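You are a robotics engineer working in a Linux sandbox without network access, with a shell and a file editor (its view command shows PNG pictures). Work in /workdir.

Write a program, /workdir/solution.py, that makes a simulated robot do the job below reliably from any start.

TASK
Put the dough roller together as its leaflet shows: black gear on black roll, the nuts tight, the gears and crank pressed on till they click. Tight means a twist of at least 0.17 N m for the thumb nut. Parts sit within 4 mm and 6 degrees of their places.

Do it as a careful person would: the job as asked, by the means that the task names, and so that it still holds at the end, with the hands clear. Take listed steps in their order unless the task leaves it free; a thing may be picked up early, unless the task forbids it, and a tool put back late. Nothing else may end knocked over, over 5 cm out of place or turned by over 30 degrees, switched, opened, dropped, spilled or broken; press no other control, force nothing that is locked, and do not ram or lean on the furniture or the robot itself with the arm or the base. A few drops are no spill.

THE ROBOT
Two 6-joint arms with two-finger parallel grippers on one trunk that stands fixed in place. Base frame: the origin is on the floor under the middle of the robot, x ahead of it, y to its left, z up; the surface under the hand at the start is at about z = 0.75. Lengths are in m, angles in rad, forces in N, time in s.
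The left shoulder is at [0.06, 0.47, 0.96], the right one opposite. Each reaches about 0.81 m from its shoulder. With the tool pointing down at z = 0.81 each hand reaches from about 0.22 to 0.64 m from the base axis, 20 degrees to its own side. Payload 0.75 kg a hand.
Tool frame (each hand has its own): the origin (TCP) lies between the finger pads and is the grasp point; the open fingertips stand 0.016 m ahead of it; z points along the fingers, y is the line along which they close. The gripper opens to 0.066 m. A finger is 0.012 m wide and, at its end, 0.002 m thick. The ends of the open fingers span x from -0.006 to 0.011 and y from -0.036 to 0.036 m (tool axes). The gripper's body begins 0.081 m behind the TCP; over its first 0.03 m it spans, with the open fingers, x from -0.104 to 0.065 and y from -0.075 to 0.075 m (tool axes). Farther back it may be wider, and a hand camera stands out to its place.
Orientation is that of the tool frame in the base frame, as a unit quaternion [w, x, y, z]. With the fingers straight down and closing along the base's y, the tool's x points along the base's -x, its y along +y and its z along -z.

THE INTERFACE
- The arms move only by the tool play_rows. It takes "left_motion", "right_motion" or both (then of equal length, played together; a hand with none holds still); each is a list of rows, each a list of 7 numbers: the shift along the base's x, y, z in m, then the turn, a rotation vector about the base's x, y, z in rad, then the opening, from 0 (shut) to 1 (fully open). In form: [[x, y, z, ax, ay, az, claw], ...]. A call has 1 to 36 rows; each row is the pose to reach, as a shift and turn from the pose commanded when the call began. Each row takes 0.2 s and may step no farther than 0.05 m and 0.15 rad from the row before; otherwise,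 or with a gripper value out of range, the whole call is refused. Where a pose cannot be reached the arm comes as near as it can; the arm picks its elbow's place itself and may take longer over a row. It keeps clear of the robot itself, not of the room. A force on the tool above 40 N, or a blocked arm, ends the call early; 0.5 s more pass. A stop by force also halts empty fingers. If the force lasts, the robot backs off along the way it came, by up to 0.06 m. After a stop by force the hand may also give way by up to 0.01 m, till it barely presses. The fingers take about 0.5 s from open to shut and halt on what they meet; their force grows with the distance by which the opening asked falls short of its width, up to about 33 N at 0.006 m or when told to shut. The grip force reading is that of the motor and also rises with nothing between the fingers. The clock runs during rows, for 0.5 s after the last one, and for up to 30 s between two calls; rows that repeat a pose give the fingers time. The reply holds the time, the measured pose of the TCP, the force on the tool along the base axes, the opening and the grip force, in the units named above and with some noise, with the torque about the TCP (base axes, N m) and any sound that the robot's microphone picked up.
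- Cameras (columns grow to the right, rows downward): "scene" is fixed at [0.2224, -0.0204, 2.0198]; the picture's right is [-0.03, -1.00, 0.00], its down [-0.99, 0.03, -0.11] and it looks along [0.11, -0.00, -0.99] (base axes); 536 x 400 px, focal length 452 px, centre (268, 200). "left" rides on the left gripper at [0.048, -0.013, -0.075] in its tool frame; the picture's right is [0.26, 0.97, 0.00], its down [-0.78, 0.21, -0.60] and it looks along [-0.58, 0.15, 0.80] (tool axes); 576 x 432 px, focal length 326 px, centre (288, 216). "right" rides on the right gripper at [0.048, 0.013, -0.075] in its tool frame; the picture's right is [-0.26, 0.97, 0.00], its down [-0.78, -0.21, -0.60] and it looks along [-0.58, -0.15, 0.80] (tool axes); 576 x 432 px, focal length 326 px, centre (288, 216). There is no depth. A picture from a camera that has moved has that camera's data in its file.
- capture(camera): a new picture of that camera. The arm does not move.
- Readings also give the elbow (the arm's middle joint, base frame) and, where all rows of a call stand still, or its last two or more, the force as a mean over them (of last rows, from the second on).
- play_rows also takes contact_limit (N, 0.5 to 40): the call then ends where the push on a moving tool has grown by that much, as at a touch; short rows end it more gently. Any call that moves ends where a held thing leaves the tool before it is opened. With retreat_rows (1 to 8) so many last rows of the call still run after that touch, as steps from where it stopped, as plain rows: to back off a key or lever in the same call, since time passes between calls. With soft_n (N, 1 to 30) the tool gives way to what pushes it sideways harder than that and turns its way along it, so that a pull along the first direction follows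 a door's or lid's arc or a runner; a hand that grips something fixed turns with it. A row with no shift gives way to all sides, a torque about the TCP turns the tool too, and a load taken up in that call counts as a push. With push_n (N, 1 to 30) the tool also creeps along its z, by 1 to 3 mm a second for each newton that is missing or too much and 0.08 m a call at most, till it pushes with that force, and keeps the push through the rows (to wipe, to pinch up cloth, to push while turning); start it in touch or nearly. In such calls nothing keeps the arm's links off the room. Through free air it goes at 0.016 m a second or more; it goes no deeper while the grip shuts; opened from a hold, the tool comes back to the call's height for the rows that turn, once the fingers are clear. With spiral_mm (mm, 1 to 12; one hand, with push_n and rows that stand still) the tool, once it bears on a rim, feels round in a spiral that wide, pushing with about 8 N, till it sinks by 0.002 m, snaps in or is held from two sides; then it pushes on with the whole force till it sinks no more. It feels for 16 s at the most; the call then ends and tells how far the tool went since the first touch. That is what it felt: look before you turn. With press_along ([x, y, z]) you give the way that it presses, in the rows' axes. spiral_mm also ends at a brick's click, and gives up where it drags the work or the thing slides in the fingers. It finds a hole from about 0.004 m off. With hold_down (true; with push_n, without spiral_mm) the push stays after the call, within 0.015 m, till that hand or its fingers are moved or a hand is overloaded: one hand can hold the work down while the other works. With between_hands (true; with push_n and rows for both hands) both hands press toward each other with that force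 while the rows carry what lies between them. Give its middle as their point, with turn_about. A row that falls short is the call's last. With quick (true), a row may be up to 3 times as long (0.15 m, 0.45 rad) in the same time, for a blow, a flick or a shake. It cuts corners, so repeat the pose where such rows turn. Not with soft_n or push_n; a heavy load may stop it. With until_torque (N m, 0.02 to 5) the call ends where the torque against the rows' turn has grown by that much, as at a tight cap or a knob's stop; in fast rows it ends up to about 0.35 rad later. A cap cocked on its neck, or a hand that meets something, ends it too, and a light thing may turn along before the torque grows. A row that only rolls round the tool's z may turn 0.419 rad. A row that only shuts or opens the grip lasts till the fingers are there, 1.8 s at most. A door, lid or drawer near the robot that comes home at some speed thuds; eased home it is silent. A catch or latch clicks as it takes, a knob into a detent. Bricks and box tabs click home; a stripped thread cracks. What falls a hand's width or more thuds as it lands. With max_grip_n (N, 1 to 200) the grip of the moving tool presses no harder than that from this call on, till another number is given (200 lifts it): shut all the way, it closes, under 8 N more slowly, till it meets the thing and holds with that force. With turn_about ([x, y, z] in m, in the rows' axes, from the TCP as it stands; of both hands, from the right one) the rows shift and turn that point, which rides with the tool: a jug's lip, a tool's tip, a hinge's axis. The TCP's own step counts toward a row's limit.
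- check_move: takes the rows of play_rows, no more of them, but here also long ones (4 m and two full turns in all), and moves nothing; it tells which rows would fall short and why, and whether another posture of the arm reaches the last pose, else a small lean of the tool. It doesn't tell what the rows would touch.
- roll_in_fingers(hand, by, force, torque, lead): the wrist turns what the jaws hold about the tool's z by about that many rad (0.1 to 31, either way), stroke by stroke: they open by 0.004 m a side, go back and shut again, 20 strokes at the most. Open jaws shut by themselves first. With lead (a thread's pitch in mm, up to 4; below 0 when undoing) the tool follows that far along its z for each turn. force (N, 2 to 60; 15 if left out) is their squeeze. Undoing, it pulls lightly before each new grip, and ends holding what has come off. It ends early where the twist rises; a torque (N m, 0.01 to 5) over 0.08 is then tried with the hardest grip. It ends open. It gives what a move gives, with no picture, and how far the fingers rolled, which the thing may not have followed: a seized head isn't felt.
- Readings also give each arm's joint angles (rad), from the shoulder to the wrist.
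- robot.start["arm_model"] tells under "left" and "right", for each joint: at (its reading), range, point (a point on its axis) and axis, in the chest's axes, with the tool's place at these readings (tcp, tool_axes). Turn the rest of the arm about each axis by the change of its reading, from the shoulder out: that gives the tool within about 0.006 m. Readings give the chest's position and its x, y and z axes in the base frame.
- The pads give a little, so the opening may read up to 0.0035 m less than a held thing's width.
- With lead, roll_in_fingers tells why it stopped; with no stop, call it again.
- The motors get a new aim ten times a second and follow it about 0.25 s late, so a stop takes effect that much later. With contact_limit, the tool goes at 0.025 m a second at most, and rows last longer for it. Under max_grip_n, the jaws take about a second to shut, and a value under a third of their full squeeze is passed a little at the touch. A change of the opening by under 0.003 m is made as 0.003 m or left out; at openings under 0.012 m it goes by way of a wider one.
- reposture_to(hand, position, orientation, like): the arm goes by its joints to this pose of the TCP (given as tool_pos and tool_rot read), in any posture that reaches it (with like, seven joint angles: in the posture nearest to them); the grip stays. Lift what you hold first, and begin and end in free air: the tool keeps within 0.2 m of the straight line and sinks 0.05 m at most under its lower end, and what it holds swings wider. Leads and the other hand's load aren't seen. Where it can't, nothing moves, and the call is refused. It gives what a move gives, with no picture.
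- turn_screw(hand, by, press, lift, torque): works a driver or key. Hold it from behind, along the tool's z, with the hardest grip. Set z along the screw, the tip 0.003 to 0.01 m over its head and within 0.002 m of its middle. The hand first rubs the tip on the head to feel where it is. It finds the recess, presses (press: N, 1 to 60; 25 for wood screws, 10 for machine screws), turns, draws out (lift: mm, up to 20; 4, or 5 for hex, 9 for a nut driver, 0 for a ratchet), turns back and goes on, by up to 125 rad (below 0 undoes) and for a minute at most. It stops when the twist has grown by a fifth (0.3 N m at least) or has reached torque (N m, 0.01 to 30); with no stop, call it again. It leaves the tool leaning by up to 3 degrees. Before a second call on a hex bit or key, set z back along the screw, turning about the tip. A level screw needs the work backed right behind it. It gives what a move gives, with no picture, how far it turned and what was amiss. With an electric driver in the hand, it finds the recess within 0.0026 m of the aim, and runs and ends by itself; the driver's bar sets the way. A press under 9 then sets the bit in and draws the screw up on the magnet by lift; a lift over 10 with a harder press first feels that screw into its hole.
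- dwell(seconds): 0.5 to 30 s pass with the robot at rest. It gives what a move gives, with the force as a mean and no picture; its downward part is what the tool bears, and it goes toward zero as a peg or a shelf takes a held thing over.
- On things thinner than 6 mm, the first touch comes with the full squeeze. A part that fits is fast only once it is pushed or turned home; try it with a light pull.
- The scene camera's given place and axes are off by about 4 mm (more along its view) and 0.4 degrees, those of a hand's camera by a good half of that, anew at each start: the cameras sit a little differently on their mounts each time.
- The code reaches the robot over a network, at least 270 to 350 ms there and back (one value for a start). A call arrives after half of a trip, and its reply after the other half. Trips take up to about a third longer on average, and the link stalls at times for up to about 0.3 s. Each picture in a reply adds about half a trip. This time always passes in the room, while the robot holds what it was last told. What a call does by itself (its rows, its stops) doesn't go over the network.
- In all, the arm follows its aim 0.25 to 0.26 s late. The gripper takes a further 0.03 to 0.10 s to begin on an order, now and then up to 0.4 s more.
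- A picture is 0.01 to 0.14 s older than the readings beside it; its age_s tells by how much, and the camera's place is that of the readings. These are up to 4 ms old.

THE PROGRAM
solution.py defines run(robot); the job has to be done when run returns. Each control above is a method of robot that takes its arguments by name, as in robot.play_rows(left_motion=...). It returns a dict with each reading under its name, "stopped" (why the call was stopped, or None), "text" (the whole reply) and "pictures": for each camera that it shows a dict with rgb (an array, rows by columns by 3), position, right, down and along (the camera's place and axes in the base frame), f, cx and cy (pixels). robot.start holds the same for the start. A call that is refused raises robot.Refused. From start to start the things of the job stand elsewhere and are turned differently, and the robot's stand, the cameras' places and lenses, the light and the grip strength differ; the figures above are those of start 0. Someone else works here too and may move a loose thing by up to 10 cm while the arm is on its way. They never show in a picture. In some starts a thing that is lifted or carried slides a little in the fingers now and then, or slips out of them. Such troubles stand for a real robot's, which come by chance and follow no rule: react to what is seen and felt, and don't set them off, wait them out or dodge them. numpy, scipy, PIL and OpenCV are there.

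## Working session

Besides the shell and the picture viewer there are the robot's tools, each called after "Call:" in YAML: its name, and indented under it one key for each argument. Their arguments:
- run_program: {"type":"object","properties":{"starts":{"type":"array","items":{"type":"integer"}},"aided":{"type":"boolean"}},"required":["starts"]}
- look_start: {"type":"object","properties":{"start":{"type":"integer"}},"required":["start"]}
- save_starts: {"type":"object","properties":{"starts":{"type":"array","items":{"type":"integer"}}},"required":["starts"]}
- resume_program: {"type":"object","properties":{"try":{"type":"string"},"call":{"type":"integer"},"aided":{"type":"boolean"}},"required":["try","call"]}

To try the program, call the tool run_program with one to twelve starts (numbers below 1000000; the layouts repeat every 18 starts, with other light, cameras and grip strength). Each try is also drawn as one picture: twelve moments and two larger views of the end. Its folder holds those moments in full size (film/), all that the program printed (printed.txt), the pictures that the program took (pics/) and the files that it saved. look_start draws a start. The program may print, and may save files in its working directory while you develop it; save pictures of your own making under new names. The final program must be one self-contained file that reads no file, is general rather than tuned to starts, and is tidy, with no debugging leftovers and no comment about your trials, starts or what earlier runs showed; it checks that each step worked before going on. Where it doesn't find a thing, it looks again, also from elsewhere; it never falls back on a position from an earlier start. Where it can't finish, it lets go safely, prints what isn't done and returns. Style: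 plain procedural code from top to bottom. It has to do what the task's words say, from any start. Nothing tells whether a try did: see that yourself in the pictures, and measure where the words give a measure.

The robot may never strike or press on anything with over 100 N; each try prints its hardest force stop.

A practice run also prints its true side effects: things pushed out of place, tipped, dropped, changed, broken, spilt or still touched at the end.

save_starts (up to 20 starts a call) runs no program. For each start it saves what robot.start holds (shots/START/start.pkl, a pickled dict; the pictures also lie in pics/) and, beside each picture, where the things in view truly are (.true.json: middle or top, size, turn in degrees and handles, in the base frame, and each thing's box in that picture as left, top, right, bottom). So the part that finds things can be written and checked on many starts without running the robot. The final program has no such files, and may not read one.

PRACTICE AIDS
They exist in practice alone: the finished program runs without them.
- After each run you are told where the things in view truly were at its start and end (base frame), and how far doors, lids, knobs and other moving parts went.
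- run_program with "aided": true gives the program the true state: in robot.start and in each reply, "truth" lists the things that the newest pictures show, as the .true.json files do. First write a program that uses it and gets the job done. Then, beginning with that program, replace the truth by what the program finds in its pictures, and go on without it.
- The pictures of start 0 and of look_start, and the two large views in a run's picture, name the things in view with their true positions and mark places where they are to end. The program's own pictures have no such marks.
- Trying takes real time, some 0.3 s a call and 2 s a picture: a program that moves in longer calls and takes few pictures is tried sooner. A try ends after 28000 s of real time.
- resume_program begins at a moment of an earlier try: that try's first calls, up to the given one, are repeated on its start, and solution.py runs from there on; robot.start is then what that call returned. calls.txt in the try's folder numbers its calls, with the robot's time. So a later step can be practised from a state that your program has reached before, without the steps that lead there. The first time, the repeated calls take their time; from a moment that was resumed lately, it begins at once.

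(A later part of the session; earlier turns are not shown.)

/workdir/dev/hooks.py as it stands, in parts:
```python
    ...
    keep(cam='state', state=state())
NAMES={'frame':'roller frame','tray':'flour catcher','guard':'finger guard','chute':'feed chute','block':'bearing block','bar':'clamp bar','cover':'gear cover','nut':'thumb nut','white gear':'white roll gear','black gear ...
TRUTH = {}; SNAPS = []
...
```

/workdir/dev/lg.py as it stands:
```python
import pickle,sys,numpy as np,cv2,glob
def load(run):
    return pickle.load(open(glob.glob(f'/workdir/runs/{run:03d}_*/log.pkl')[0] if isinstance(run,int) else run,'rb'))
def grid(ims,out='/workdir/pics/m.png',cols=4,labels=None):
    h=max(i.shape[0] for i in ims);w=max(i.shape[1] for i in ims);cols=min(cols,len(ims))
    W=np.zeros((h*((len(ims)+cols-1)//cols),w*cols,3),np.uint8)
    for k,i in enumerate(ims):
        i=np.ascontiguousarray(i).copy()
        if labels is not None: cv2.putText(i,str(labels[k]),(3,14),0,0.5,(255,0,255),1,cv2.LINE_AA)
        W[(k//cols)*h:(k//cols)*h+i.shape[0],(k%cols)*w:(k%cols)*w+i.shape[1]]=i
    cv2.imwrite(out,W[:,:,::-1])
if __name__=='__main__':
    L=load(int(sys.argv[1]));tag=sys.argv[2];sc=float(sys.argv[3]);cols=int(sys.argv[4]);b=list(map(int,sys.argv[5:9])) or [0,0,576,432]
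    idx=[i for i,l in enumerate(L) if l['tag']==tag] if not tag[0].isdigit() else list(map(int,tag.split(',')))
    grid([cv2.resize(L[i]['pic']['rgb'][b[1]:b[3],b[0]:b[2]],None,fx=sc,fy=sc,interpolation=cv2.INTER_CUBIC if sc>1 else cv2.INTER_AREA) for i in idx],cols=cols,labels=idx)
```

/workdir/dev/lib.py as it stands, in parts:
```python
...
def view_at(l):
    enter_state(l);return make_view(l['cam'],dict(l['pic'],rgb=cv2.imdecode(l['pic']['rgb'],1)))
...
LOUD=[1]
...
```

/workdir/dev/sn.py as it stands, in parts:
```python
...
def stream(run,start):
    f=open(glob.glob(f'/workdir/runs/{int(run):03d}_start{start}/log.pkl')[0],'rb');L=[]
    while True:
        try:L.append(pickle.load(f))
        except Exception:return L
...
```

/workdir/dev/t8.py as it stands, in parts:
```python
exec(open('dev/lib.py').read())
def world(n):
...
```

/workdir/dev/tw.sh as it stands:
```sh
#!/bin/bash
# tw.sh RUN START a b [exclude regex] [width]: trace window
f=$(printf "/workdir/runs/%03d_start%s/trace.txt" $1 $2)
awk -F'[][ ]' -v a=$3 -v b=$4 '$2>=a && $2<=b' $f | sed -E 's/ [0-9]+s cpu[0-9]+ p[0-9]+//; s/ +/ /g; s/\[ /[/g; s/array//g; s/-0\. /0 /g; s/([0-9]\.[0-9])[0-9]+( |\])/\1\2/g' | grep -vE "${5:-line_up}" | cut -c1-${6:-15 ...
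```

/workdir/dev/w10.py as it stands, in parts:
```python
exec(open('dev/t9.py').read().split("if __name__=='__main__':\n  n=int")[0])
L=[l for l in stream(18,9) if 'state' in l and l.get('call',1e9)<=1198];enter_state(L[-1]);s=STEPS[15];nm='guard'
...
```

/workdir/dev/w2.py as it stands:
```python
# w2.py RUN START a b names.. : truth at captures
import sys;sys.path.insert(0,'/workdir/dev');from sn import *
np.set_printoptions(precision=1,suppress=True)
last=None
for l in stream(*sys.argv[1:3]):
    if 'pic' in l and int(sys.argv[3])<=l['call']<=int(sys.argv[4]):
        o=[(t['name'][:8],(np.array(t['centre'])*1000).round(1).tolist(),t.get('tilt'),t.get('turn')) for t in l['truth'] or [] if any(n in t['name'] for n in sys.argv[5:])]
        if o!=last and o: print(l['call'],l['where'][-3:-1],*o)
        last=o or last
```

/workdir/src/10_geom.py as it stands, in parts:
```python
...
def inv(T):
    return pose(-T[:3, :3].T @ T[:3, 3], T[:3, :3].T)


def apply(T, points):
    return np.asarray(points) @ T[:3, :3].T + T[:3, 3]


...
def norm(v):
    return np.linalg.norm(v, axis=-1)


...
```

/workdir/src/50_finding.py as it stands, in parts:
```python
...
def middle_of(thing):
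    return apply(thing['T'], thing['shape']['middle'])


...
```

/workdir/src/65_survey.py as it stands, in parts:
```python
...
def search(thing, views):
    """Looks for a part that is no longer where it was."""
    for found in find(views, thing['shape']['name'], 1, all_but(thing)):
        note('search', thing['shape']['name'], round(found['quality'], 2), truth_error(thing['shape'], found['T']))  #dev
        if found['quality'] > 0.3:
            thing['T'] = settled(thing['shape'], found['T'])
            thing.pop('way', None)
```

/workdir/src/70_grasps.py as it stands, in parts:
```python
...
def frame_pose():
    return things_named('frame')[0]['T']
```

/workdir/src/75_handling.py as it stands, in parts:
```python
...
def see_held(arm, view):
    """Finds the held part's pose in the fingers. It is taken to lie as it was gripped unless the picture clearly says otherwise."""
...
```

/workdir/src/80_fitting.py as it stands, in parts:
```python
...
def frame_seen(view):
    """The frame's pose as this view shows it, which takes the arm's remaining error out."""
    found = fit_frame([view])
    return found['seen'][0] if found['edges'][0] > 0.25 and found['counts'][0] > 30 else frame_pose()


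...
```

```bash
cd /workdir && dev/tw.sh 19 5 211 300 "sight|xx" 140 | head -60; python3 dev/w2.py 19 5 222 300 frame | tail -1 | cut -c1-150; python3 dev/sn.py 19 5 held,frame,222-262 500 >/dev/null
```

```text
[211] inspect block 0.7 at [452. 459. 763.] up [0. 0 1.] err [-11. 2. -0.] tilt 0
[211] PLAN block 0.0 left [0. 0. 18.] [0 0. -1.] [0. 0 -1.] [-70.1 0. ]
[220] line_up 4 1.38
[221] at grasp [-0.2 -0.3 -0.6] 
[222] grip 22.8 of 23.0
[224] held 0.6 0.6 [403] 1 [-0.6 0.0 -0.3 0.1 -0.0 -0.2] [-0.5 -0.0 -0.3 0.2 -0.0 -0.2] 22.8
[227] held 0.5 0.6 [403] 1 [-0.8 0.1 -0.2 -0.0 -0.4 -0.0] [-0.9 0.5 -0.1 -0.8 -0.5 -0.0] 22.8
[227] frame 0.6 0.6 [297] [-0.2 -0.9 -0.1 -0.1 -0.1 -0.0]
[229] line_up 2 0.74
[230] held 0.6 0.6 [403] 1 [-0.7 0.2 -0.2 -0.2 -0.3 -0.0] [-0.8 0.5 -0.1 -0.9 -0.4 -0.1] 22.8
[230] frame 0.6 0.6 [318] [-0.4 -1.1 -0.2 -0.1 -0.1 0.0]
[233] line_up 2 0.36
[234] held 0.6 0.6 [402] 1 [-0.7 0.0 -0.2 0.1 -0.3 -0.0] [-0.8 0.0 -0.2 0.0 -0.5 -0.0] 22.8
[234] frame 0.5 0.5 [185] [-0.5 -0.5 -1.4 0.1 0.0 0.0]
[235] line_up 1 0.37
[236] entry [0. 0. 0.] 6.5 [1.2 -1.7 6.4]
[242] held 0.6 0.6 [409] 1 [-0.7 0.2 -0.5 0.0 -0.6 -0.1] [-0.9 0.3 -0.5 -0.2 -0.9 -0.1] 22.8
[242] frame 0.6 0.6 [500 0] [0.1 -0.1 -0.0 0. 0 0. ]
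[242] second look 0.6 [195 0] [0.7 0. ] [-1.9 2.1 -1.5 -0.0 -0.3 -0.3] at [405. 60. 858.] up [0.0 0. 1. ] err [-5. 2. -2.] tilt 0
[246] held 0.6 0.6 [410] 1 [-0.7 0.2 -0.6 -0.0 -0.6 -0.1] [-0.9 0.4 -0.4 -0.4 -0.9 -0.1] 22.8
[246] frame 0.5 0.5 [197] [-0.3 -0.8 -0.5 -0.0 -0.1 -0.0]
[255] line_up 7 1.07
[256] entry [0. 0. 0.] 4.5 [0.6 -1.3 4.4]
[258] held 0.6 0.6 [408] 1 [-0.0 -0.0 -0.1 0.0 -0.2 0.0] [-0.0 -0.0 -0.1 -0.0 -0.3 0.0] 22.8
[258] frame 0.5 0.5 [214] [-0.6 -0.5 -2.4 0.2 -0.0 -0.0]
[263] line_up 4 0.35
[264] entry [0. 0. 0.] 6.2 [0.9 -0.9 6.1]
[266] held 0.6 0.6 [406] 1 [-0.0 -0.0 -0.2 0.0 -0.4 0.0] [-0.1 0.0 -0.1 -0.1 -0.6 0.0] 22.8
[266] frame 0.5 0.5 [178] [-0.7 -0.7 -2.0 0.2 0.0 -0.0]
[271] line_up 5 0.33
[272] entry [1.2 1.2 0. ] 5.9 [1.0 -1.1 5.9]
[274] held 0.6 0.6 [406] 1 [-0.0 -0.0 -0.3 0.1 -0.6 0.0] [-0.2 -0.0 -0.3 0.0 -0.8 0.0] 22.8
[274] frame 0.5 0.5 [176] [-0.7 -0.6 -2.5 0.2 0.0 -0.0]
[279] line_up 4 0.17
[280] entry [-1.2 1.2 0. ] 6.4 [0.8 -0.8 6.4]
[282] held 0.6 0.6 [406] 1 [-0.1 -0.0 -0.3 0.0 -0.6 -0.0] [-0.2 -0.0 -0.3 0.1 -0.9 0.0] 22.8
[282] frame 0.5 0.5 [172] [-1.3 -0.9 -1.7 0.1 0.1 0.0]
[286] line_up 3 0.27
[287] entry [-1.2 -1.2 0. ] 5.2 [0.6 -0.4 5.1]
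[289] held 0.6 0.6 [402] 1 [-0.1 -0.1 -0.5 0.0 -1.2 0.0] [-0.4 -0.3 -0.3 0.6 -1.9 0.2] 22.8
[289] frame 0.5 0.5 [186] [-0.8 -0.7 -1.8 0.0 0.0 -0.0]
[292] line_up 3 0.42
[293] entry [1.2 -1.2 0. ] 5.8 [0.5 -0.8 5.8]
[295] held 0.6 0.6 [404] 1 [-0.1 -0.0 -0.4 0.0 -1.3 -0.0] [-0.4 0.0 -0.3 -0.2 -2.0 0.0] 22.8
[295] frame 0.5 0.5 [224] [-0.3 -0.6 -0.2 -0.1 -0.2 0.0]
[299] line_up 3 0.39
[300] held 0.6 0.6 [404] 1 [-0.1 -0.0 -0.5 0.0 -1.4 0.0] [-0.4 0.0 -0.4 -0.2 -2.0 0.1] 22.8
[300] frame 0.5 0.5 [216] [-0.9 -0.4 -2.1 0.2 0.1 -0.0]
224 ['work_on', 'pick'] ('roller f', [409.0, -8.0, 807.0], 0, None)
```

View /workdir/pics/m.png

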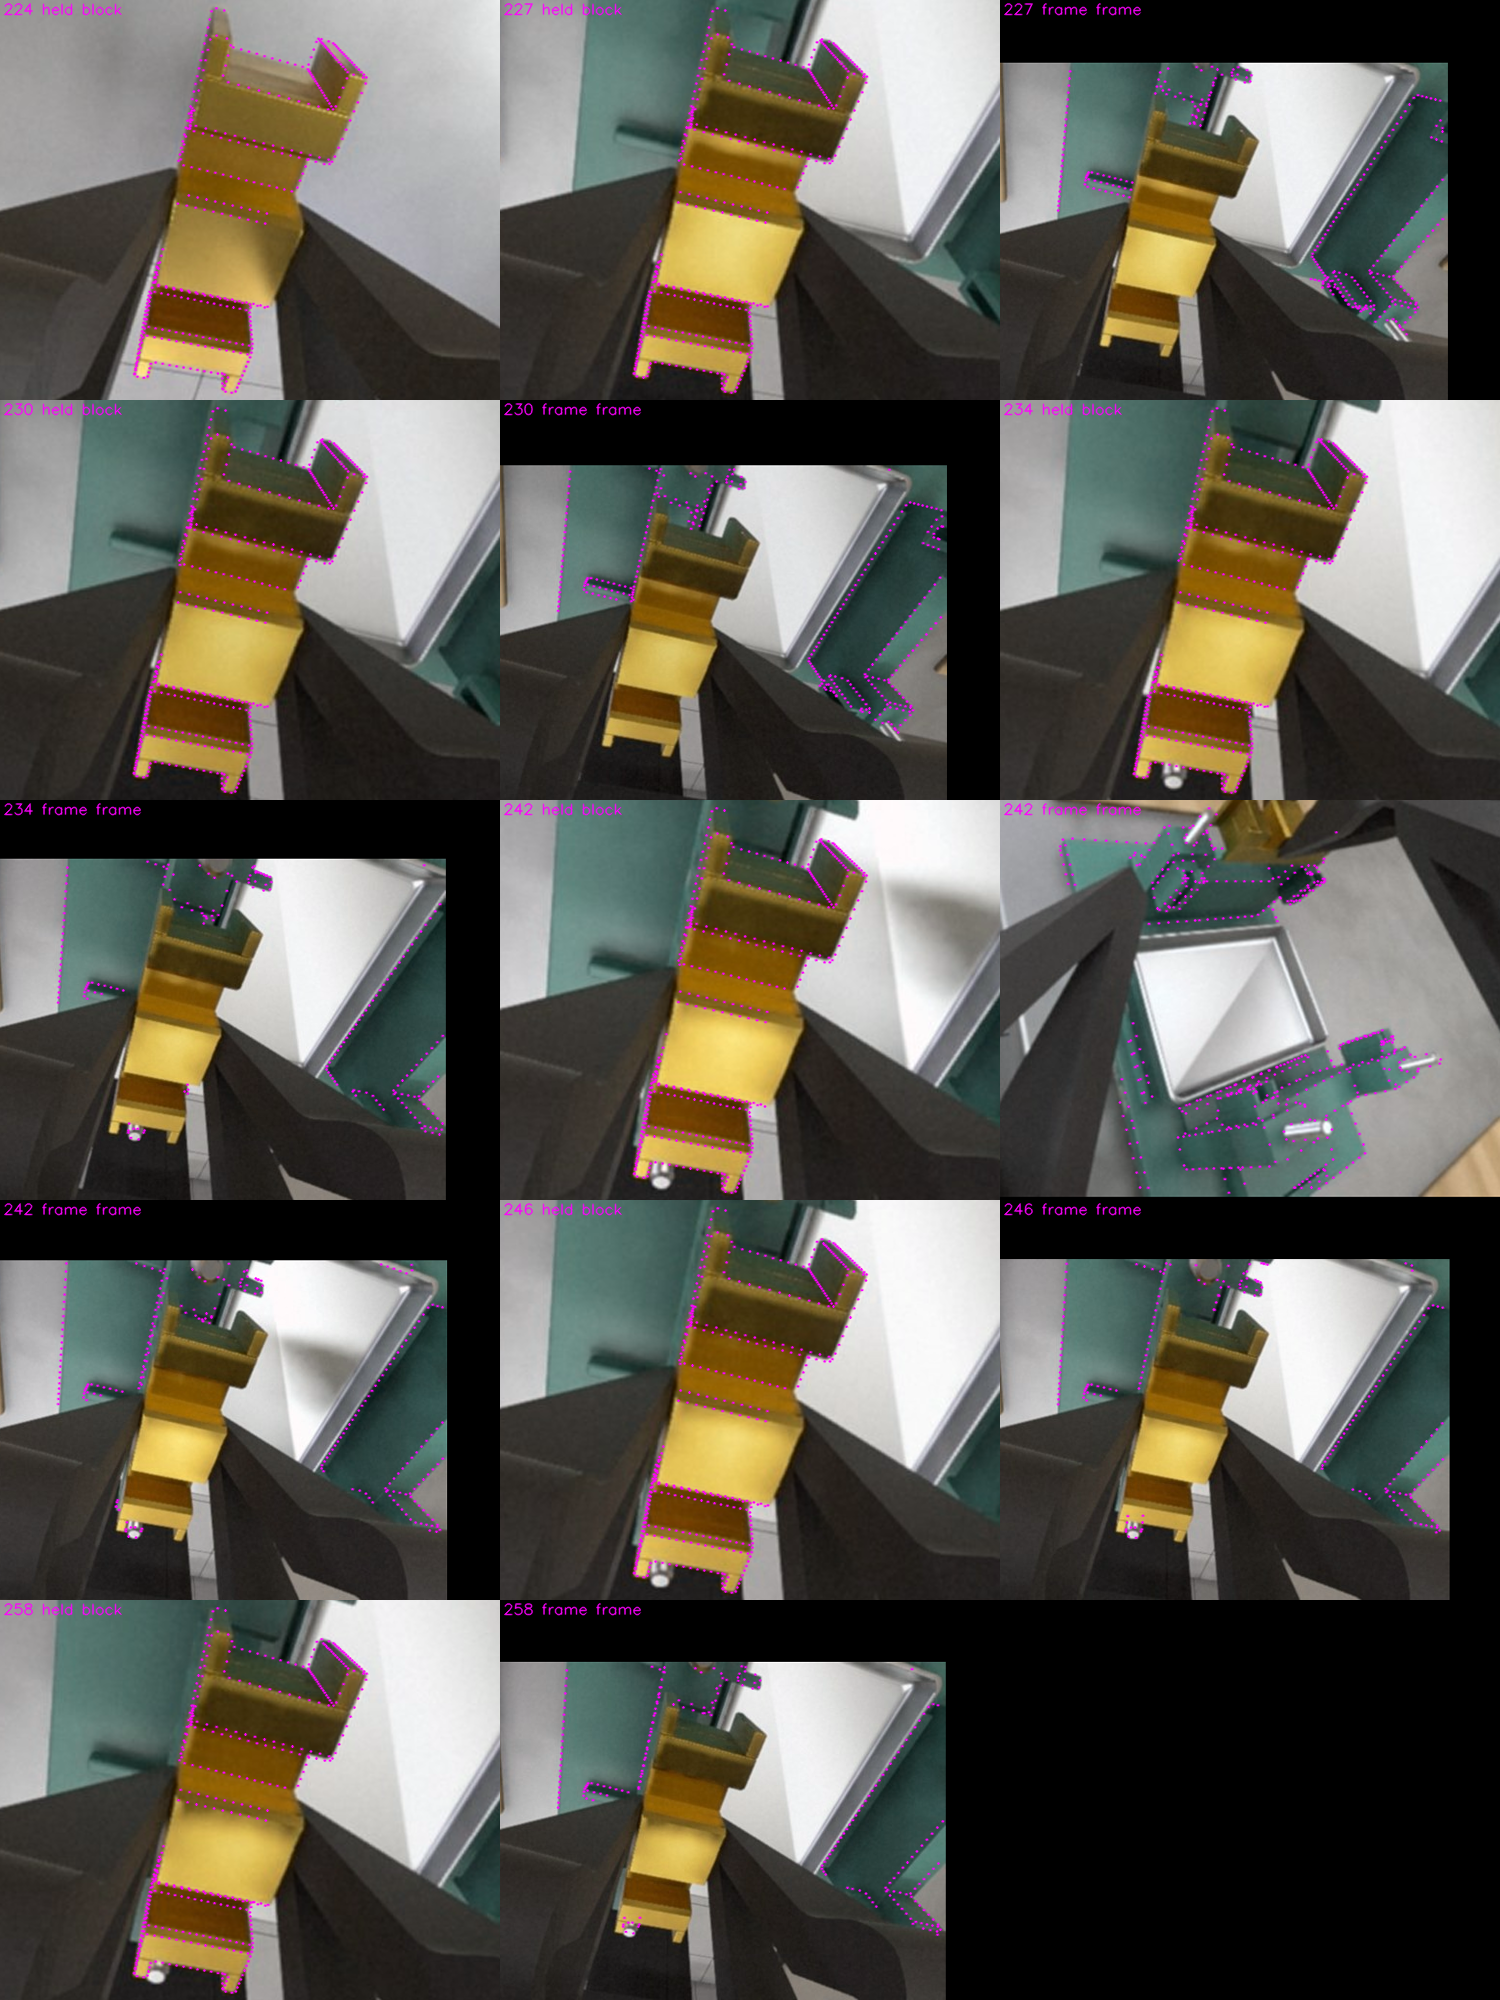

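```bash
cd /workdir && cat src/40_vision.py | sed -n '1,260p'
```

```text
# ---------------------------------------------------------------- pictures

THINGS = []
CASTS = {}
SCENE_CALIBRATION = np.zeros(6)
DIRECTIONS = unit([(np.cos(2.39996 * k) * np.sqrt(1 - z * z), np.sin(2.39996 * k) * np.sqrt(1 - z * z), z)
                   for k, z in enumerate(np.linspace(-0.995, 0.995, 200))])


def project(view, points):
    """Pixels and depths of points in the base frame."""
    P = (points - view['T'][:3, 3]) @ view['T'][:3, :3]
    return P[..., :2] / np.maximum(P[..., 2:], 1e-3) * view['f'] + view['centre'], P[..., 2]


def pixels(image, uv):
    uv = np.asarray(uv, np.float32)
    grid = uv if uv.ndim == 3 else uv[None]
    return cv2.remap(image, grid, None, cv2.INTER_LINEAR).reshape(uv.shape[:-1] + image.shape[2:])


def in_sight(view, points):
    """Whether points lie in the part of the picture that the robot itself leaves free."""
    uv, depth = project(view, points)
    ij = np.clip(uv + 0.5, 0, np.array(view['free'].shape[::-1]) - 1).astype(int)
    return (view['free'][ij[..., 1], ij[..., 0]] > 0) & (depth > 0.02)


def finger_poses(tool, width):
    """The second finger is the mirror image of the first."""
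    return [tool @ np.diag([1, s, 1, 1]) @ pose((0, width / 2, 0)) for s in (1, -1)]


def paint_over(view, image, points, margin):
    """Blanks the convex outline of some points."""
    uv, depth = project(view, points)
    if np.sum(depth > 0.004) > 2:
        hull = cv2.convexHull(np.clip(uv[depth > 0.004], -5000, 5000).round().astype(np.int32))
        cv2.fillConvexPoly(image, hull, 0)
        cv2.polylines(image, [hull], True, 0, 2 * margin + 1)


def place_view(view):
    """Works out the camera's true pose and which pixels the robot itself leaves free."""
    arm = view['arm']
    view['free'] = np.pad(np.full(view['size'] - 6, 255, np.uint8), 3)
    if arm:
        tool, finger = tool_pose(arm, view['joints'][arm['hand']]), KINDS['finger']
        view['T'] = tool @ arm['mount']
        for T in finger_poses(tool, view['width']):
            for solid in range(2):
                paint_over(view, view['free'], apply(T, finger['edge'][finger['source'][:, 0] == solid]), 3)
    else:
        view['T'] = nudged(view['given'], SCENE_CALIBRATION)
    for other in ARMS.values():
        if other is not arm:
            q = view['joints'][other['hand']]
            centres, radii = arm_balls(other, q + joint_error(other, q))
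            for (u, v), depth, radius in zip(*project(view, centres), radii[:-3] if other['held'] else radii):
                if depth > radius + 0.02 and abs(u) + abs(v) < 5000:
                    cv2.circle(view['free'], (int(u), int(v)), int(1.1 * view['f'] * radius / depth), 0, -1)


def make_view(camera, picture):
    """A picture with its colour cast taken out, and where it was taken from."""
    arm = ARMS.get(camera)
    view = dict(arm=arm, f=picture['f'], centre=np.array([picture['cx'], picture['cy']]) - 0.5, given=camera_as_given(picture),
                size=np.array(picture['rgb'].shape[:2]), spread=(1.5 * MM, 0.0015), blur=1.0)
    if arm:
        arm['q'] = joints_at(arm, arm['q'], view['given'] @ inv(arm['given mount']), np.array([3e-3] + [5e-5] * 3 + [2e-4] * 3))
        view.update(width=arm['width'], spread=(0.7 * MM, 0.003))
    view['joints'] = {hand: ARMS[hand]['q'] for hand in ARMS}
    place_view(view)
    rgb = picture['rgb'].astype(np.float32) + 8
    logs = np.log(cv2.blur(rgb, (4, 4))[::4, ::4][view['free'][::4, ::4] > 0])
    tints, cast = logs - logs.mean(1, keepdims=True), CASTS.get(camera, np.zeros(3))
    for window in (0.12, 0.07) if camera in CASTS else (0.25, 0.12, 0.07):
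        grey = (norm(tints - cast) < window) & (logs.mean(1) > 4.2)
        cast = np.median(tints[grey], 0) if grey.sum() > 200 else cast
    CASTS.setdefault(camera, cast)
    view['image'] = np.clip(cv2.GaussianBlur(np.sqrt(rgb / np.exp(cast)) * 15, (0, 0), 0.7) + 0.5, 0, 255).astype(np.uint8)
    view['level'] = np.exp(np.percentile(logs.mean(1), 65))
    return view


def arm_balls(arm, q):
    """Balls that roughly fill the arm and its gripper."""
    T, P, _ = chain(arm, q)
    shares = np.linspace(0, 1, 7)[:, None]
    links = [P[..., None, a, :] * (1 - shares) + P[..., None, b, :] * shares for a, b in ((1, 2), (2, 4))]
    hand = np.array([(0, 0, -0.15, 1), (0, 0.045, -0.09, 1), (0, -0.045, -0.09, 1), (0.04, 0, -0.09, 1), (-0.065, 0, -0.125, 1),
                     (0, 0.03, -0.04, 1), (0, -0.03, -0.04, 1), (0, 0, -0.01, 1)])
    return np.concatenate(links + [hand @ np.swapaxes(T[..., :3, :], -1, -2)], -2), np.r_[[0.055] * 7, [0.045] * 12, [0.04] * 3]


def colour_share(view, samples, colour):
    """How far (0 to 1) samples of the picture show this colour."""
    def ramp(x, none, full):
        return np.clip((x - none) / (full - none), 0, 1)

    def hue_near(middle, width):
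        return ramp(np.abs((hue - middle + 180) % 360 - 180), 1.4 * width, 0.7 * width)
    rgb = np.maximum((samples.astype(np.float32).reshape(-1, 1, 3) / 15) ** 2 - 5, 1) / np.float32(view['level'])
    hue, saturation, value = np.moveaxis(cv2.cvtColor(rgb, cv2.COLOR_RGB2HSV).reshape(samples.shape), -1, 0)
    if colour == 'teal':
        return hue_near(168, 25) * ramp(saturation, 0.1, 0.25)
    if colour == 'red':
        return hue_near(2, 14) * ramp(saturation, 0.35, 0.5)
    if colour == 'yellow':
        return hue_near(44, 14) * ramp(saturation, 0.55, 0.72)
    if colour == 'wood':
        return hue_near(33, 14) * ramp(saturation, 0.15, 0.3) * ramp(saturation, 0.75, 0.6)
    if colour == 'black':
        return ramp(value, 0.7, 0.4) * ramp(saturation, 0.45, 0.3)
    if colour == 'white':
        return ramp(value, 0.7, 1.05) * ramp(saturation, 0.3, 0.18)
    return ramp(saturation, 0.3, 0.15)


def edge_strength(slope):
    return slope ** 2 / (slope ** 2 + 2.5 ** 2)


def unblocked(view, points, others):
    """Whether the camera has a free sight of each point, past the robot and past other things."""
    free, eye = in_sight(view, points), view['T'][:3, 3]
    for thing in others:
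        back, shape = inv(thing['T']), thing['shape']
        rays, towards = unit(points - eye), apply(thing['T'], shape['middle']) - eye
        near = free & (norm(np.cross(rays, towards)) < shape['radius'])
        if near.any():
            free[near] = ~hidden(shape, apply(back, points[near]), apply(back, eye))
    return free


# ---------------------------------------------------------------- searching a picture for a shape

def evenly(index, count):
    return index[np.linspace(0, len(index) - 1, count).astype(int)] if len(index) else np.zeros(count, int)


def colour_probes(shape, eye, edges, margin):
    """Points that should show the shape's main colour, and points just beside its outline that should not."""
    skin = np.flatnonzero((shape['colour'] == shape['tint']) & (np.sum(shape['normal'] * unit(eye - shape['skin']), 1) > 0.25))
    skin = shape['skin'][evenly(skin, 120)]
    edges = evenly(edges, 80)
    across = unit(np.cross(shape['tangent'][edges], eye - shape['edge'][edges])) * margin
    beside = np.vstack([shape['edge'][edges] + across, shape['edge'][edges] - across])
    far = beside + unit(beside - eye) * 2 * shape['radius']
    return skin[evenly(np.flatnonzero(~hidden(shape, skin, eye)), 40)], beside[evenly(np.flatnonzero(~hidden(shape, far, eye)), 30)]


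def probes(shape, direction):
    """What to look for from one of the set directions: 90 edge points, their ways, 40 points inside and 30 outside."""
    if direction not in shape['probes']:
        eye = shape['middle'] + DIRECTIONS[direction] * max(0.3, 3 * shape['radius'])
        index, outline = visible_edges(shape, eye)
        ways = unit(np.cross(shape['tangent'][index], DIRECTIONS[direction]))
        shares = np.cumsum((1 + outline) * norm(np.cross(shape['tangent'][index], DIRECTIONS[direction]))
                           / np.sqrt(np.sum(np.abs(ways @ ways.T) > 0.85, 1) + 5))
        edges = index[np.searchsorted(shares, (np.arange(90) + 0.5) / 90 * shares[-1])]
        inside, outside = colour_probes(shape, eye, index[outline], max(3 * MM, 0.12 * shape['radius']))
        shape['probes'][direction] = np.vstack([shape['edge'][edges], inside, outside,
                                                shape['edge'][edges] + MM * shape['tangent'][edges]]).astype(np.float32)
    return shape['probes'][direction]


def evidence_maps(view, near, size, colour):
    """The picture as the virtual camera near sees it: eight maps of edges by their direction, and one of the colour."""
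    grid = np.stack(np.meshgrid(np.arange(size), np.arange(size)), -1)
    rays = np.dstack([(grid - near['centre']) / near['f'], np.ones((size, size))])
    uv = project(view, apply(near['T'], rays))[0]
    shrink = view['f'] / near['f']
    image = pixels(cv2.GaussianBlur(view['image'], (0, 0), 0.3 * shrink) if shrink > 1.5 else view['image'], uv).astype(np.float32)
    free = cv2.erode(pixels(view['free'], uv), np.ones((3, 3))) > 200
    dx, dy = cv2.Sobel(image, -1, 1, 0) / 8, cv2.Sobel(image, -1, 0, 1) / 8
    xx, xy, yy = (dx * dx).mean(2), (dx * dy).mean(2), (dy * dy).mean(2)
    strength, angle = edge_strength(np.sqrt(np.hypot(xx - yy, 2 * xy))) * free, np.arctan2(2 * xy, xx - yy)
    maps = []
    for k in range(8):
        edges = cv2.GaussianBlur(cv2.dilate(strength * np.maximum(-np.cos(angle - k * np.pi / 4), 0) ** 2, np.ones((2, 2)), anchor=(0, 0)), (0, 0), 0.9)
        edges = cv2.blur(edges, (2, 2))
        maps.append(edges - 0.7 * cv2.blur(edges, (15, 15)) + 0.1 * ~free)
    maps.append(np.where(free, cv2.GaussianBlur(colour_share(view, image, colour), (0, 0), 0.8), 0.5))
    return np.array(maps, np.float32)


def scan(view, shape, guesses, reach, count):
    """The best of many guessed poses, each tried at all shifts across the line of sight up to reach: [(score, pose)]."""
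    eye = view['T'][:3, 3]
    middles = guesses[:, :3, :] @ np.r_[shape['middle'], 1]
    along, distance = unit(middles.mean(0) - eye), norm(middles - eye).min()
    across = unit(np.cross(view['T'][:3, 1], along))
    pixel = max(distance / view['f'], shape['radius'] / (28 if shape['radius'] < 0.1 else 60))
    shift = int(reach / pixel) + 1
    half = int(1.3 * shape['radius'] / pixel) + 4
    near = dict(T=pose(eye, np.c_[across, np.cross(along, across), along]), f=distance / pixel, centre=np.full(2, half + shift))
    maps = evidence_maps(view, near, 2 * (half + shift) + 1, shape['tint'])
    windows = np.lib.stride_tricks.sliding_window_view(maps, (2 * shift + 1,) * 2, (1, 2))
    weight = 0.3 if shape['tint'] in ('steel', 'white') else 0.6
    weights = np.r_[[1 / 90] * 90, [weight / 40] * 40, [-weight / 30] * 30].astype(np.float32)
    directions = np.argmax(np.einsum('nji,nj->ni', guesses[:, :3, :3], eye - middles) @ DIRECTIONS.T, 1)
    found = []
    for direction in np.unique(directions):
        batch = guesses[directions == direction]
        uv = project(near, probes(shape, direction) @ np.swapaxes(batch[:, :3, :3], 1, 2) + batch[:, None, :3, 3])[0]
        ways = uv[:, 160:] - uv[:, :90]
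        channels = np.c_[np.round(np.arctan2(ways[..., 1], ways[..., 0]) / (np.pi / 8)).astype(int) % 8, np.full((len(batch), 70), 8)]
        corners = np.clip(np.round(uv[:, :160]).astype(int) - shift, 0, 2 * half)
        for T, channel, corner in zip(batch, channels, corners):
            scores = weights @ windows[channel, corner[:, 1], corner[:, 0]].reshape(160, -1)
            found.append((scores.max(), T, np.array(divmod(scores.argmax(), 2 * shift + 1))[::-1] - shift))
    best = []
    for score, T, offset in sorted(found, key=lambda f: -f[0])[:40 * count]:
        T = nudged(T, np.r_[0, 0, 0, np.cross(along, unit(near['T'][:3, :3] @ np.r_[offset / near['f'], 1]))], eye)
        if len(best) < count and all(mismatch(shape, T, other) > 4 * pixel for _, other in best):
            best.append((score, T))
    return best


def aligned(shape, T, like):
    """Of the poses that look the same as T, the one nearest to like."""
    if shape['round_about'] is not None:
        a, b = like[:3, :3] @ shape['round_about'], T[:3, :3] @ shape['round_about']
        axis = np.cross(a, b)
        return pose(T[:3, 3], turn(unit(axis + 1e-9 * like[:3, 1]) * np.arctan2(norm(axis), a @ b)) @ like[:3, :3])
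    if shape['twofold'] and np.sum(T[:3, :2] * like[:3, :2]) < 0:
        return T @ np.diag([-1, -1, 1, 1])
    return T


def mismatch(shape, T, other):
    """How far the shape's corners lie apart between two poses, at the most."""
    return norm(apply(aligned(shape, T, other), shape['corners']) - apply(other, shape['corners'])).max()


# ---------------------------------------------------------------- fitting a shape's edges to pictures

def edges_in_view(view, shape, T, others):
    eye = apply(inv(T), view['T'][:3, 3])
    index, outline = visible_edges(shape, eye)
    keep = unblocked(view, apply(T, shape['edge'][index]), others)
    keep &= norm(np.cross(shape['tangent'][index], unit(eye - shape['edge'][index]))) > 0.25
    index, outline = index[keep], outline[keep]
    gap = np.median(norm(np.diff(project(view, apply(T, shape['edge'][index]))[0], axis=0))) if len(index) > 1 else 3
    pick = evenly(np.arange(len(index)), min(len(index), 500, int(len(index) * gap / 3) + 1)) if len(index) else []
    return index[pick], outline[pick]


def edge_matches(view, shape, T, index, outline, growth, reach):
    """For each edge sample: the three strongest edges across it (offset, weight), and how it moves with the pose and the outline's growth."""
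    points = apply(T, shape['edge'][index])
    uv, depth = project(view, points)
    along = unit(project(view, points + shape['tangent'][index] @ T[:3, :3].T * 1e-4)[0] - uv)
    across = along[:, ::-1] * (-1, 1)
    push = np.c_[across, -np.sum(across * (uv - view['centre']), 1) / view['f']] * (view['f'] / depth[:, None]) @ view['T'][:3, :3].T
    outward = outline * np.sign(np.sum(push * (shape['sides'][index].sum(1) @ T[:3, :3].T), 1))
    steps = np.arange(-reach - 1, reach + 1.1, 0.5)
```

```bash
cd /workdir && sed -n '260,340p' src/40_vision.py; cat src/45_calibration.py
```

```text
    steps = np.arange(-reach - 1, reach + 1.1, 0.5)
    grid = uv[:, None] + across[:, None] * (steps + growth * outward[:, None])[..., None]
    profile = sum(pixels(view['image'], grid + k * along[:, None]).astype(np.float32) for k in (-1.5, 0, 1.5)) / 3
    slope = np.sqrt(np.mean((profile[:, 2:] - profile[:, :-2]) ** 2, 2)) * (pixels(view['free'], grid[:, 1:-1]) > 0)
    before, here, after = slope[:, :-2], slope[:, 1:-1], slope[:, 2:]
    weights = np.where((here > before) & (here >= after), edge_strength(here) * (0.3 + 0.7 * here / (here.max(1, keepdims=True) + 1e-6)), 0)
    offsets = steps[2:-2] + np.clip(0.25 * (before - after) / np.minimum(before - 2 * here + after, -1e-6), -0.5, 0.5)
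    best = np.argsort(-weights, 1)[:, :3]
    return np.take_along_axis(offsets, best, 1), np.take_along_axis(weights, best, 1), np.c_[push, np.cross(points - T[:3, 3], push), outward]


def lever(pivot, point):
    """Turns a nudge about the pivot into the same nudge about the point."""
    L = np.eye(6)
    L[:3, 3:] = np.cross(point - pivot, np.eye(3))
    return L


def camera_doubt(view, point, scale=1):
    """Covariance of a pose at this point that comes from the doubt about the camera's own pose."""
    L = lever(view['T'][:3, 3], point)
    return L @ np.diag(np.repeat(view['spread'], 3) ** 2) @ L.T * scale ** 2


def belief(spreads, R=np.eye(3)):
    """The information matrix of a pose with these spreads (three shifts, three turns) along the axes R."""
    A = np.kron(np.eye(2), R)
    return A @ np.diag(np.array(spreads, float) ** -2) @ A.T


def fit(views, shape, T, prior, reaches=(6, 4, 3, 2), others=(), doubt=1):
    """Refines a pose on the edges in some views. Each view may see it a little shifted, as its camera's pose is not exact,
    and with its outline a little grown or shrunk, as blur does that."""
    expected, n = T, len(views)
    seen, growths = [T] * n, np.zeros(n)
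    links = [np.linalg.inv(camera_doubt(view, T[:3, 3], scale)) for view, scale in zip(views, np.ones(n) * doubt)]
    firmness = [(view['blur'] * max(0.35 * MM * view['f'] / norm(apply(T, shape['middle']) - view['T'][:3, 3]), 0.4)) ** -2 for view in views]
    for step, reach in enumerate(reaches):
        if step % 2 == 0:
            samples = [edges_in_view(view, shape, S, others) for view, S in zip(views, seen)]
        matches = [edge_matches(view, shape, S, index, outline, growth, reach) if len(index) > 4 else None
                   for view, S, (index, outline), growth in zip(views, seen, samples, growths)]
        base, pull = np.zeros((n + 1, 7, n + 1, 7)), np.zeros((n + 1, 7))
        base[n, :6, n, :6], base[n, 6, n, 6], pull[n, :6] = prior + sum(links), 1, prior @ difference(expected, T)
        for k, link in enumerate(links):
            base[k, :6, k, :6], base[k, :6, n, :6], base[n, :6, k, :6], base[k, 6, k, 6] = link, -link, -link, firmness[k]
            pull[k] = np.r_[link @ difference(T, seen[k]), -firmness[k] * growths[k]]
            pull[n, :6] -= pull[k, :6]
        x = np.zeros((n + 1, 7))
        for width in np.maximum(reach * np.array([0.6, 0.45, 0.3, 0.25]), 0.7):
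            H, g, informations = base.copy(), pull.copy(), np.zeros((n, 6, 6))
            for k, match in enumerate(matches):
                if match:
                    offsets, weights, J = match
                    shares = weights * np.exp(-0.5 * ((offsets - (J @ x[k])[:, None]) / width) ** 2)
                    shares *= 0.4 / (shares.sum(1, keepdims=True) + 0.3)
                    own = J.T * shares.sum(1) @ J
                    H[k, :, k] += own
                    g[k] += J.T @ np.sum(shares * offsets, 1)
                    informations[k] = own[:6, :6] - np.outer(own[6, :6], own[6, :6]) / (own[6, 6] + firmness[k])
            x = np.linalg.solve(H.reshape(7 * n + 7, -1), g.ravel()).reshape(-1, 7)
        T, seen, growths = nudged(T, x[n, :6]), [nudged(S, move[:6]) for S, move in zip(seen, x)], growths + x[:n, 6]
    hits = [np.max(m[1] * np.exp(-0.5 * (m[0] - (m[2] @ move)[:, None]) ** 2), 1) if m else np.zeros(0) for m, move in zip(matches, x)]
    return dict(T=T, seen=seen, informations=informations, growths=growths, counts=np.array([len(h) for h in hits]),
                edges=np.array([h.mean() if len(h) else 0 for h in hits]))


def colour_fit(view, shape, T, others):
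    """How much of the shape's colour lies inside its outline, and how much beside it."""
    eye = apply(inv(T), view['T'][:3, 3])
    index, outline = visible_edges(shape, eye)
    shares = []
    for points in colour_probes(shape, eye, index[outline], 3.5 * norm(eye) / view['f']):
        points = apply(T, points)
        points = points[unblocked(view, points, others)]
        shares.append(colour_share(view, pixels(view['image'], project(view, points)[0]), shape['tint']).mean() if len(points) > 3 else 0.5)
    return shares


# ---------------------------------------------------------------- calibration

LYING_FLAT = [0.05, 0.05, 0.3 * MM, 0.0005, 0.0005, 0.3]


def find_mount(arm, views):
    """Finds where the camera sits on its gripper, from the outline of the fingers in the mean of some pictures."""
    tips = make_shape(mirrored([KINDS['finger']['solids'][0] + EY * views[0]['width'] / 2], 1), 1)
    image = np.mean([view['image'] for view in views], 0, np.float32)
    view = dict(views[0], image=image, T=arm['mount'], free=np.full(views[0]['size'], 255, np.uint8), spread=(1e-5, 1e-4), blur=0.01)
    view['free'][260:] = view['free'][:, :4] = view['free'][:, -4:] = 0
    index, outline = edges_in_view(view, tips, np.eye(4), ())
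    index = index[outline & (tips['edge'][index, 2] > -0.028)]
    edge, eye = tips['edge'][index], arm['mount'][:3, 3]
    outward = unit(np.cross(tips['tangent'][index], eye - edge)) * 0.7 * MM
    outward *= np.sign(np.sum(outward * tips['sides'][index].sum(1), 1))[:, None]
    shifts = (np.indices((13, 9, 13)).reshape(3, -1).T - (6, 4, 6)) * 1.2 * MM
    outside, inside = (pixels(image.mean(2), project(view, edge + s * outward + shifts[:, None])[0]) for s in (1, -1))
    contrast = np.mean(np.clip(outside - inside, -30, 30) * (inside > 0), 1)
    found = fit([view], tips, pose(shifts[contrast.argmax()]), belief([0.003] * 3 + [0.003] * 3), (6, 4, 3, 2))
    arm['mount'] = inv(found['T']) @ arm['mount']
    for view in views:
        place_view(view)


def sightings_of(thing, views, found, least=0.3):
    return [dict(thing=thing, view=view, in_camera=inv(view['T']) @ seen, information=information)
            for view, seen, information, edges, count in zip(views, found['seen'], found['informations'], found['edges'], found['counts'])
            if edges > least and count > 25]


def calibrate(sightings, views):
    """Adjusts both arms' errors, the scene camera and the landmarks' poses till all sightings agree."""
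    landmarks = list({id(s['thing']): s['thing'] for s in sightings}.values())
    slots = {id(thing): 54 + 6 * k for k, thing in enumerate(landmarks)}
    for tolerance in (1e5, 1e3, 100, 20, 10, 10):
        spreads = np.r_[CALIBRATION_SPREAD, CALIBRATION_SPREAD, 0.004, 0.004, 0.008, [0.007] * 3, LYING_FLAT * len(landmarks)]
        levels = [np.r_[0, 0, t['T'][2, 3] - TABLE_Z, np.cross(EZ, t['T'][:3, 2])] for t in landmarks]
        H = np.diag(spreads ** -2)
        g = -H @ np.concatenate([ARMS['left']['calibration'], ARMS['right']['calibration'], SCENE_CALIBRATION] + levels)
        for s in sightings:
            view, arm, J = s['view'], s['view']['arm'], np.zeros((6, len(g)))
            if arm:
                q = view['joints'][arm['hand']]
                tool, load = tool_pose(arm, q), gravity_load(arm, q)
                seen = tool @ arm['mount'] @ s['in_camera']
                by_joint, first = jacobian(arm, q + joint_error(arm, q), seen[:3, 3]), 12 + 12 * arm['side']
                J[:, first:first + 24] = np.c_[by_joint, by_joint * load, by_joint * np.tanh(load / 0.05),
                                               lever(tool[:3, 3], seen[:3, 3]) @ np.kron(np.eye(2), tool[:3, :3])]
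            else:
                seen = nudged(view['given'], SCENE_CALIBRATION) @ s['in_camera']
                J[:, 48:54] = lever(view['T'][:3, 3], seen[:3, 3])
            J[:, slots[id(s['thing'])] + np.arange(6)] = -np.eye(6)
            gap = difference(s['thing']['T'], seen)
            W = s['information'] @ np.linalg.inv(np.eye(6) + camera_doubt(view, seen[:3, 3]) @ s['information'])
            s['misfit'] = gap @ W @ gap
            W /= 1 + s['misfit'] / tolerance
            H += J.T @ W @ J
            g += J.T @ W @ gap
        x = np.linalg.solve(H, g)
        ARMS['left']['calibration'] += x[:24]
        ARMS['right']['calibration'] += x[24:48]
        SCENE_CALIBRATION[:] += x[48:54]
        for thing in landmarks:
            thing['T'] = nudged(thing['T'], x[slots[id(thing)]:][:6])
    for view in views:
        place_view(view)


def sight_frame(frame, view):
    """Finds the frame in a picture whose camera's pose is only roughly known."""
    eye, middle = view['T'][:3, 3], apply(frame['T'], frame['shape']['middle'])
    guesses = np.array([nudged(frame['T'], np.r_[(middle - eye) * farther, unit(middle - eye) * roll], middle)
                        for roll in np.linspace(-0.15, 0.15, 9) for farther in (-0.08, -0.04, 0, 0.04, 0.08)])
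    fits = [fit([view], frame['shape'], T, belief([0.02] * 3 + [0.06] * 3), (9, 7, 5, 4, 3, 2))
            for _, T in scan(view, frame['shape'], guesses, 0.08, 3)]
    return sightings_of(frame, [view], max(fits, key=lambda found: found['edges'][0]))
```

```bash
cd /workdir && cat > dev/ve.py <<'E'
# ve.py RUN starts.. : vision error (belief - truth, frame axes) at the last hover picture before each first entry
exec(open('dev/lib.py').read());LOUD[0]=0
import re
NAMES={'frame':'roller frame','tray':'flour catcher','guard':'finger guard','chute':'feed chute','block':'bearing block','bar':'clamp bar','cover':'gear cover','nut':'thumb nut'}
def tr(l,name,c):
    tt=[t for t in l['truth'] or [] if NAMES.get(name,name.replace(' gear',' roll gear')) in t['name']]
    return min(tt,key=lambda t:norm(c-t['centre'])) if tt else None
def cases(run,s):
    L=[l for l in stream(run,s) if 'pic' in l];first=False;F=None
    for line in open(f'runs/{run:03d}_start{s}/trace.txt'):
        if 'PLAN' in line: first=True
        if '  entry' in line and first:
            first=False;c=int(line[1:].split(' ')[0]);l=[l for l in L if l['call']<c and 'hover' in l['where']][-1]
            F=[t for m in L if m['call']<=l['call'] for t in m['truth'] or [] if t['name']=='roller frame'][-1]
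            yield l,F,float(re.search(r'\] (-?[\d.]+) \[',line.split('entry')[1]).group(1)),line.split('entry')[1].split('[')[-1].strip()
if __name__=='__main__':
  rows=[]
  for s in sys.argv[2:]:
    for l,F,short,drift in cases(int(sys.argv[1]),s):
        v=view_at(l);arm=v['arm'];th=arm['held'];see_held(arm,v);S=frame_seen(v);c=middle_of(th);t=tr(l,th['shape']['name'],c)
        if not t: continue
        R=frame_pose()[:3,:3];b=apply(inv(S),c);tt=(np.array(t['centre'])-np.r_[F['centre'][:2],0.75])@R
        rows.append((th['shape']['name'],f"s{s} {l['call']} {arm['hand'][0]} err {((b-tt)*1000).round(1)} short {short:.0f} tilt {t.get('tilt')} camdir {(-v['T'][:3,2]@R).round(1)}"))
  for r in sorted(rows): print(*r)
E
python3 dev/ve.py 19 0 1 3 4 5 6 8 2>&1 | sed -E 's/ +/ /g; s/\[ /[/g' | grep -v roll
```

```text
bar s0 455 r err [0.6 1.6 -0.8] short 2 tilt 1 camdir [-0.2 -0.6 0.8]
bar s0 486 r err [0.2 -1.4 0.2] short 6 tilt 1 camdir [0.2 -0.2 1. ]
bar s4 610 r err [0.5 0.1 1.5] short 8 tilt 1 camdir [0.2 0.6 0.8]
bar s4 661 r err [0.3 1.1 0.6] short 2 tilt 4 camdir [-0.1 0.1 1. ]
bar s5 608 r err [0. -0.5 2.4] short 1 tilt 0 camdir [-0.1 -0.6 0.8]
bar s5 646 r err [-0.3 -0.2 0.1] short 5 tilt 1 camdir [0.1 0.1 1. ]
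bar s6 365 r err [-0. -1. 1.2] short 1 tilt 0 camdir [-0.2 -0.6 0.8]
bar s6 425 r err [0.9 -0.3 -0.1] short -3 tilt 4 camdir [-0.2 0.1 1. ]
bar s8 601 r err [-0.3 -2. 0.3] short -1 tilt 1 camdir [0.1 0.6 0.8]
bar s8 662 r err [-1. 0.4 -0.1] short 5 tilt 0 camdir [1. -0.2 0.2]
block s0 278 l err [0.2 -0.8 0.3] short 0 tilt 0 camdir [-0.1 0.6 0.8]
block s0 323 r err [0.6 0.8 1.9] short 6 tilt 1 camdir [0.1 0.6 0.8]
block s1 229 r err [1.1 0.3 2.3] short 1 tilt 0 camdir [0.2 0.6 0.8]
block s4 194 r err [0.2 -2.6 5.3] short 4 tilt 11 camdir [0.2 0.4 0.9]
block s4 476 r err [0.2 0.4 0.1] short 2 tilt 1 camdir [-0.2 -1. 0.1]
block s5 234 l err [-1.1 -0.4 0.6] short 6 tilt 1 camdir [-0.1 0.6 0.8]
block s5 411 r err [-0.6 0.8 1.2] short 1 tilt 0 camdir [0.1 0.6 0.8]
block s5 449 l err [-1. -0.4 1. ] short 7 tilt 1 camdir [-0.1 0.6 0.8]
block s6 196 r err [0.5 -0.3 1.5] short 7 tilt 0 camdir [0.2 0.6 0.8]
block s6 250 r err [0.4 -0. -0.3] short -2 tilt 1 camdir [0.2 -0.1 1. ]
block s8 315 r err [-0.7 -1.3 -0.3] short 1 tilt 0 camdir [0.1 0.6 0.8]
block s8 491 r err [-1.2 0.1 0.1] short -2 tilt 0 camdir [0.1 -0.2 1. ]
chute s5 1909 l err [0.8 -0.5 -0.2] short 1 tilt 1 camdir [-0.1 -0.4 0.9]
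cover s5 1270 r err [-0.2 1.1 -2.5] short -1 tilt 1 camdir [-0.6 0.1 0.8]
cover s6 1260 r err [-1.5 -0.2 -0.3] short -0 tilt 0 camdir [-0.6 0.1 0.8]
guard s5 1535 l err [-4.2 -2.9 1. ] short 3 tilt 1 camdir [-0.8 -0.6 0. ]
guard s5 1721 l err [-1.2 1.6 0.2] short 2 tilt 1 camdir [0.4 -0.9 0.4]
nut s0 537 r err [-0.1 -0.1 -1. ] short 3 tilt 7 camdir [0.2 0.6 0.7]
nut s0 723 r err [0.7 1.9 0.3] short -1 tilt 3 camdir [0.2 0.6 0.8]
nut s4 693 r err [1.1 -0.9 0.5] short 2 tilt 4 camdir [0.3 0.6 0.8]
nut s4 775 r err [-1.2 -0.3 0.9] short 8 tilt 0 camdir [0.1 0.6 0.8]
nut s5 1072 l err [-0.2 -1.3 -0.6] short 4 tilt 5 camdir [-0.2 0.6 0.8]
nut s5 750 r err [-0. -0.5 -0.6] short -0 tilt 0 camdir [-0.1 -0.6 0.8]
nut s5 824 r err [0.6 0.2 -0.8] short 0 tilt 5 camdir [-0.3 -0.6 0.8]
nut s5 944 l err [-0.2 -1.1 -0.5] short -2 tilt 1 camdir [-0.2 0.6 0.8]
nut s6 1005 l err [-0.1 -0.2 -1.1] short 2 tilt 4 camdir [0. 0.7 0.8]
nut s6 459 r err [0.3 0.8 1.6] short 5 tilt 4 camdir [0.2 0.6 0.8]
nut s6 562 r err [0.9 0.9 0.7] short 6 tilt 3 camdir [0.2 0.6 0.8]
nut s6 872 l err [0.2 1.5 1.9] short 8 tilt 4 camdir [0. 0.7 0.8]
nut s8 712 r err [-1. 0.5 -2.6] short 2 tilt 4 camdir [-0.2 -0.6 0.8]
nut s8 789 r err [0.3 -1.7 0.6] short 1 tilt 4 camdir [-0.1 -0.6 0.8]
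tray s0 184 r err [-2.9 -0.3 -6.4] short 5 tilt 9 camdir [0.7 -0.3 0.7]
tray s1 185 r err [-0.7 0. -8.4] short -1 tilt 8 camdir [-0.6 -0. 0.8]
tray s3 256 r err [-0.4 -1.1 -0.2] short -1 tilt 3 camdir [0.5 -0.3 0.8]
tray s4 140 r err [-1. -0.1 -6.6] short -0 tilt 5 camdir [0.6 -0.3 0.7]
tray s5 162 r err [-1.2 -0.1 -6.8] short 2 tilt 7 camdir [0.6 -0.3 0.7]
tray s5 197 l err [0.7 0.2 -8.9] short 1 tilt 8 camdir [-0.6 -0.3 0.7]
tray s6 155 r err [-3.1 -0.3 -6.4] short 3 tilt 8 camdir [0.7 -0.3 0.7]
tray s8 174 r err [-4.1 -0.7 -6. ] short 2 tilt 9 camdir [0.7 -0.2 0.7]
tray s8 225 r err [-2. -0. -1.9] short 6 tilt 5 camdir [0.5 -0.3 0.8]
tray s8 285 l err [1. 1.3 -8.8] short 1 tilt 7 camdir [-0.6 -0.3 0.7]
white gear s5 1225 r err [8.5 3.6 0.1] short -1 tilt 85 camdir [0.9 -0.4 0.1]
white gear s6 1207 r err [-0.8 -0.6 0.2] short 0 tilt 91 camdir [0.9 -0.4 0.1]
```

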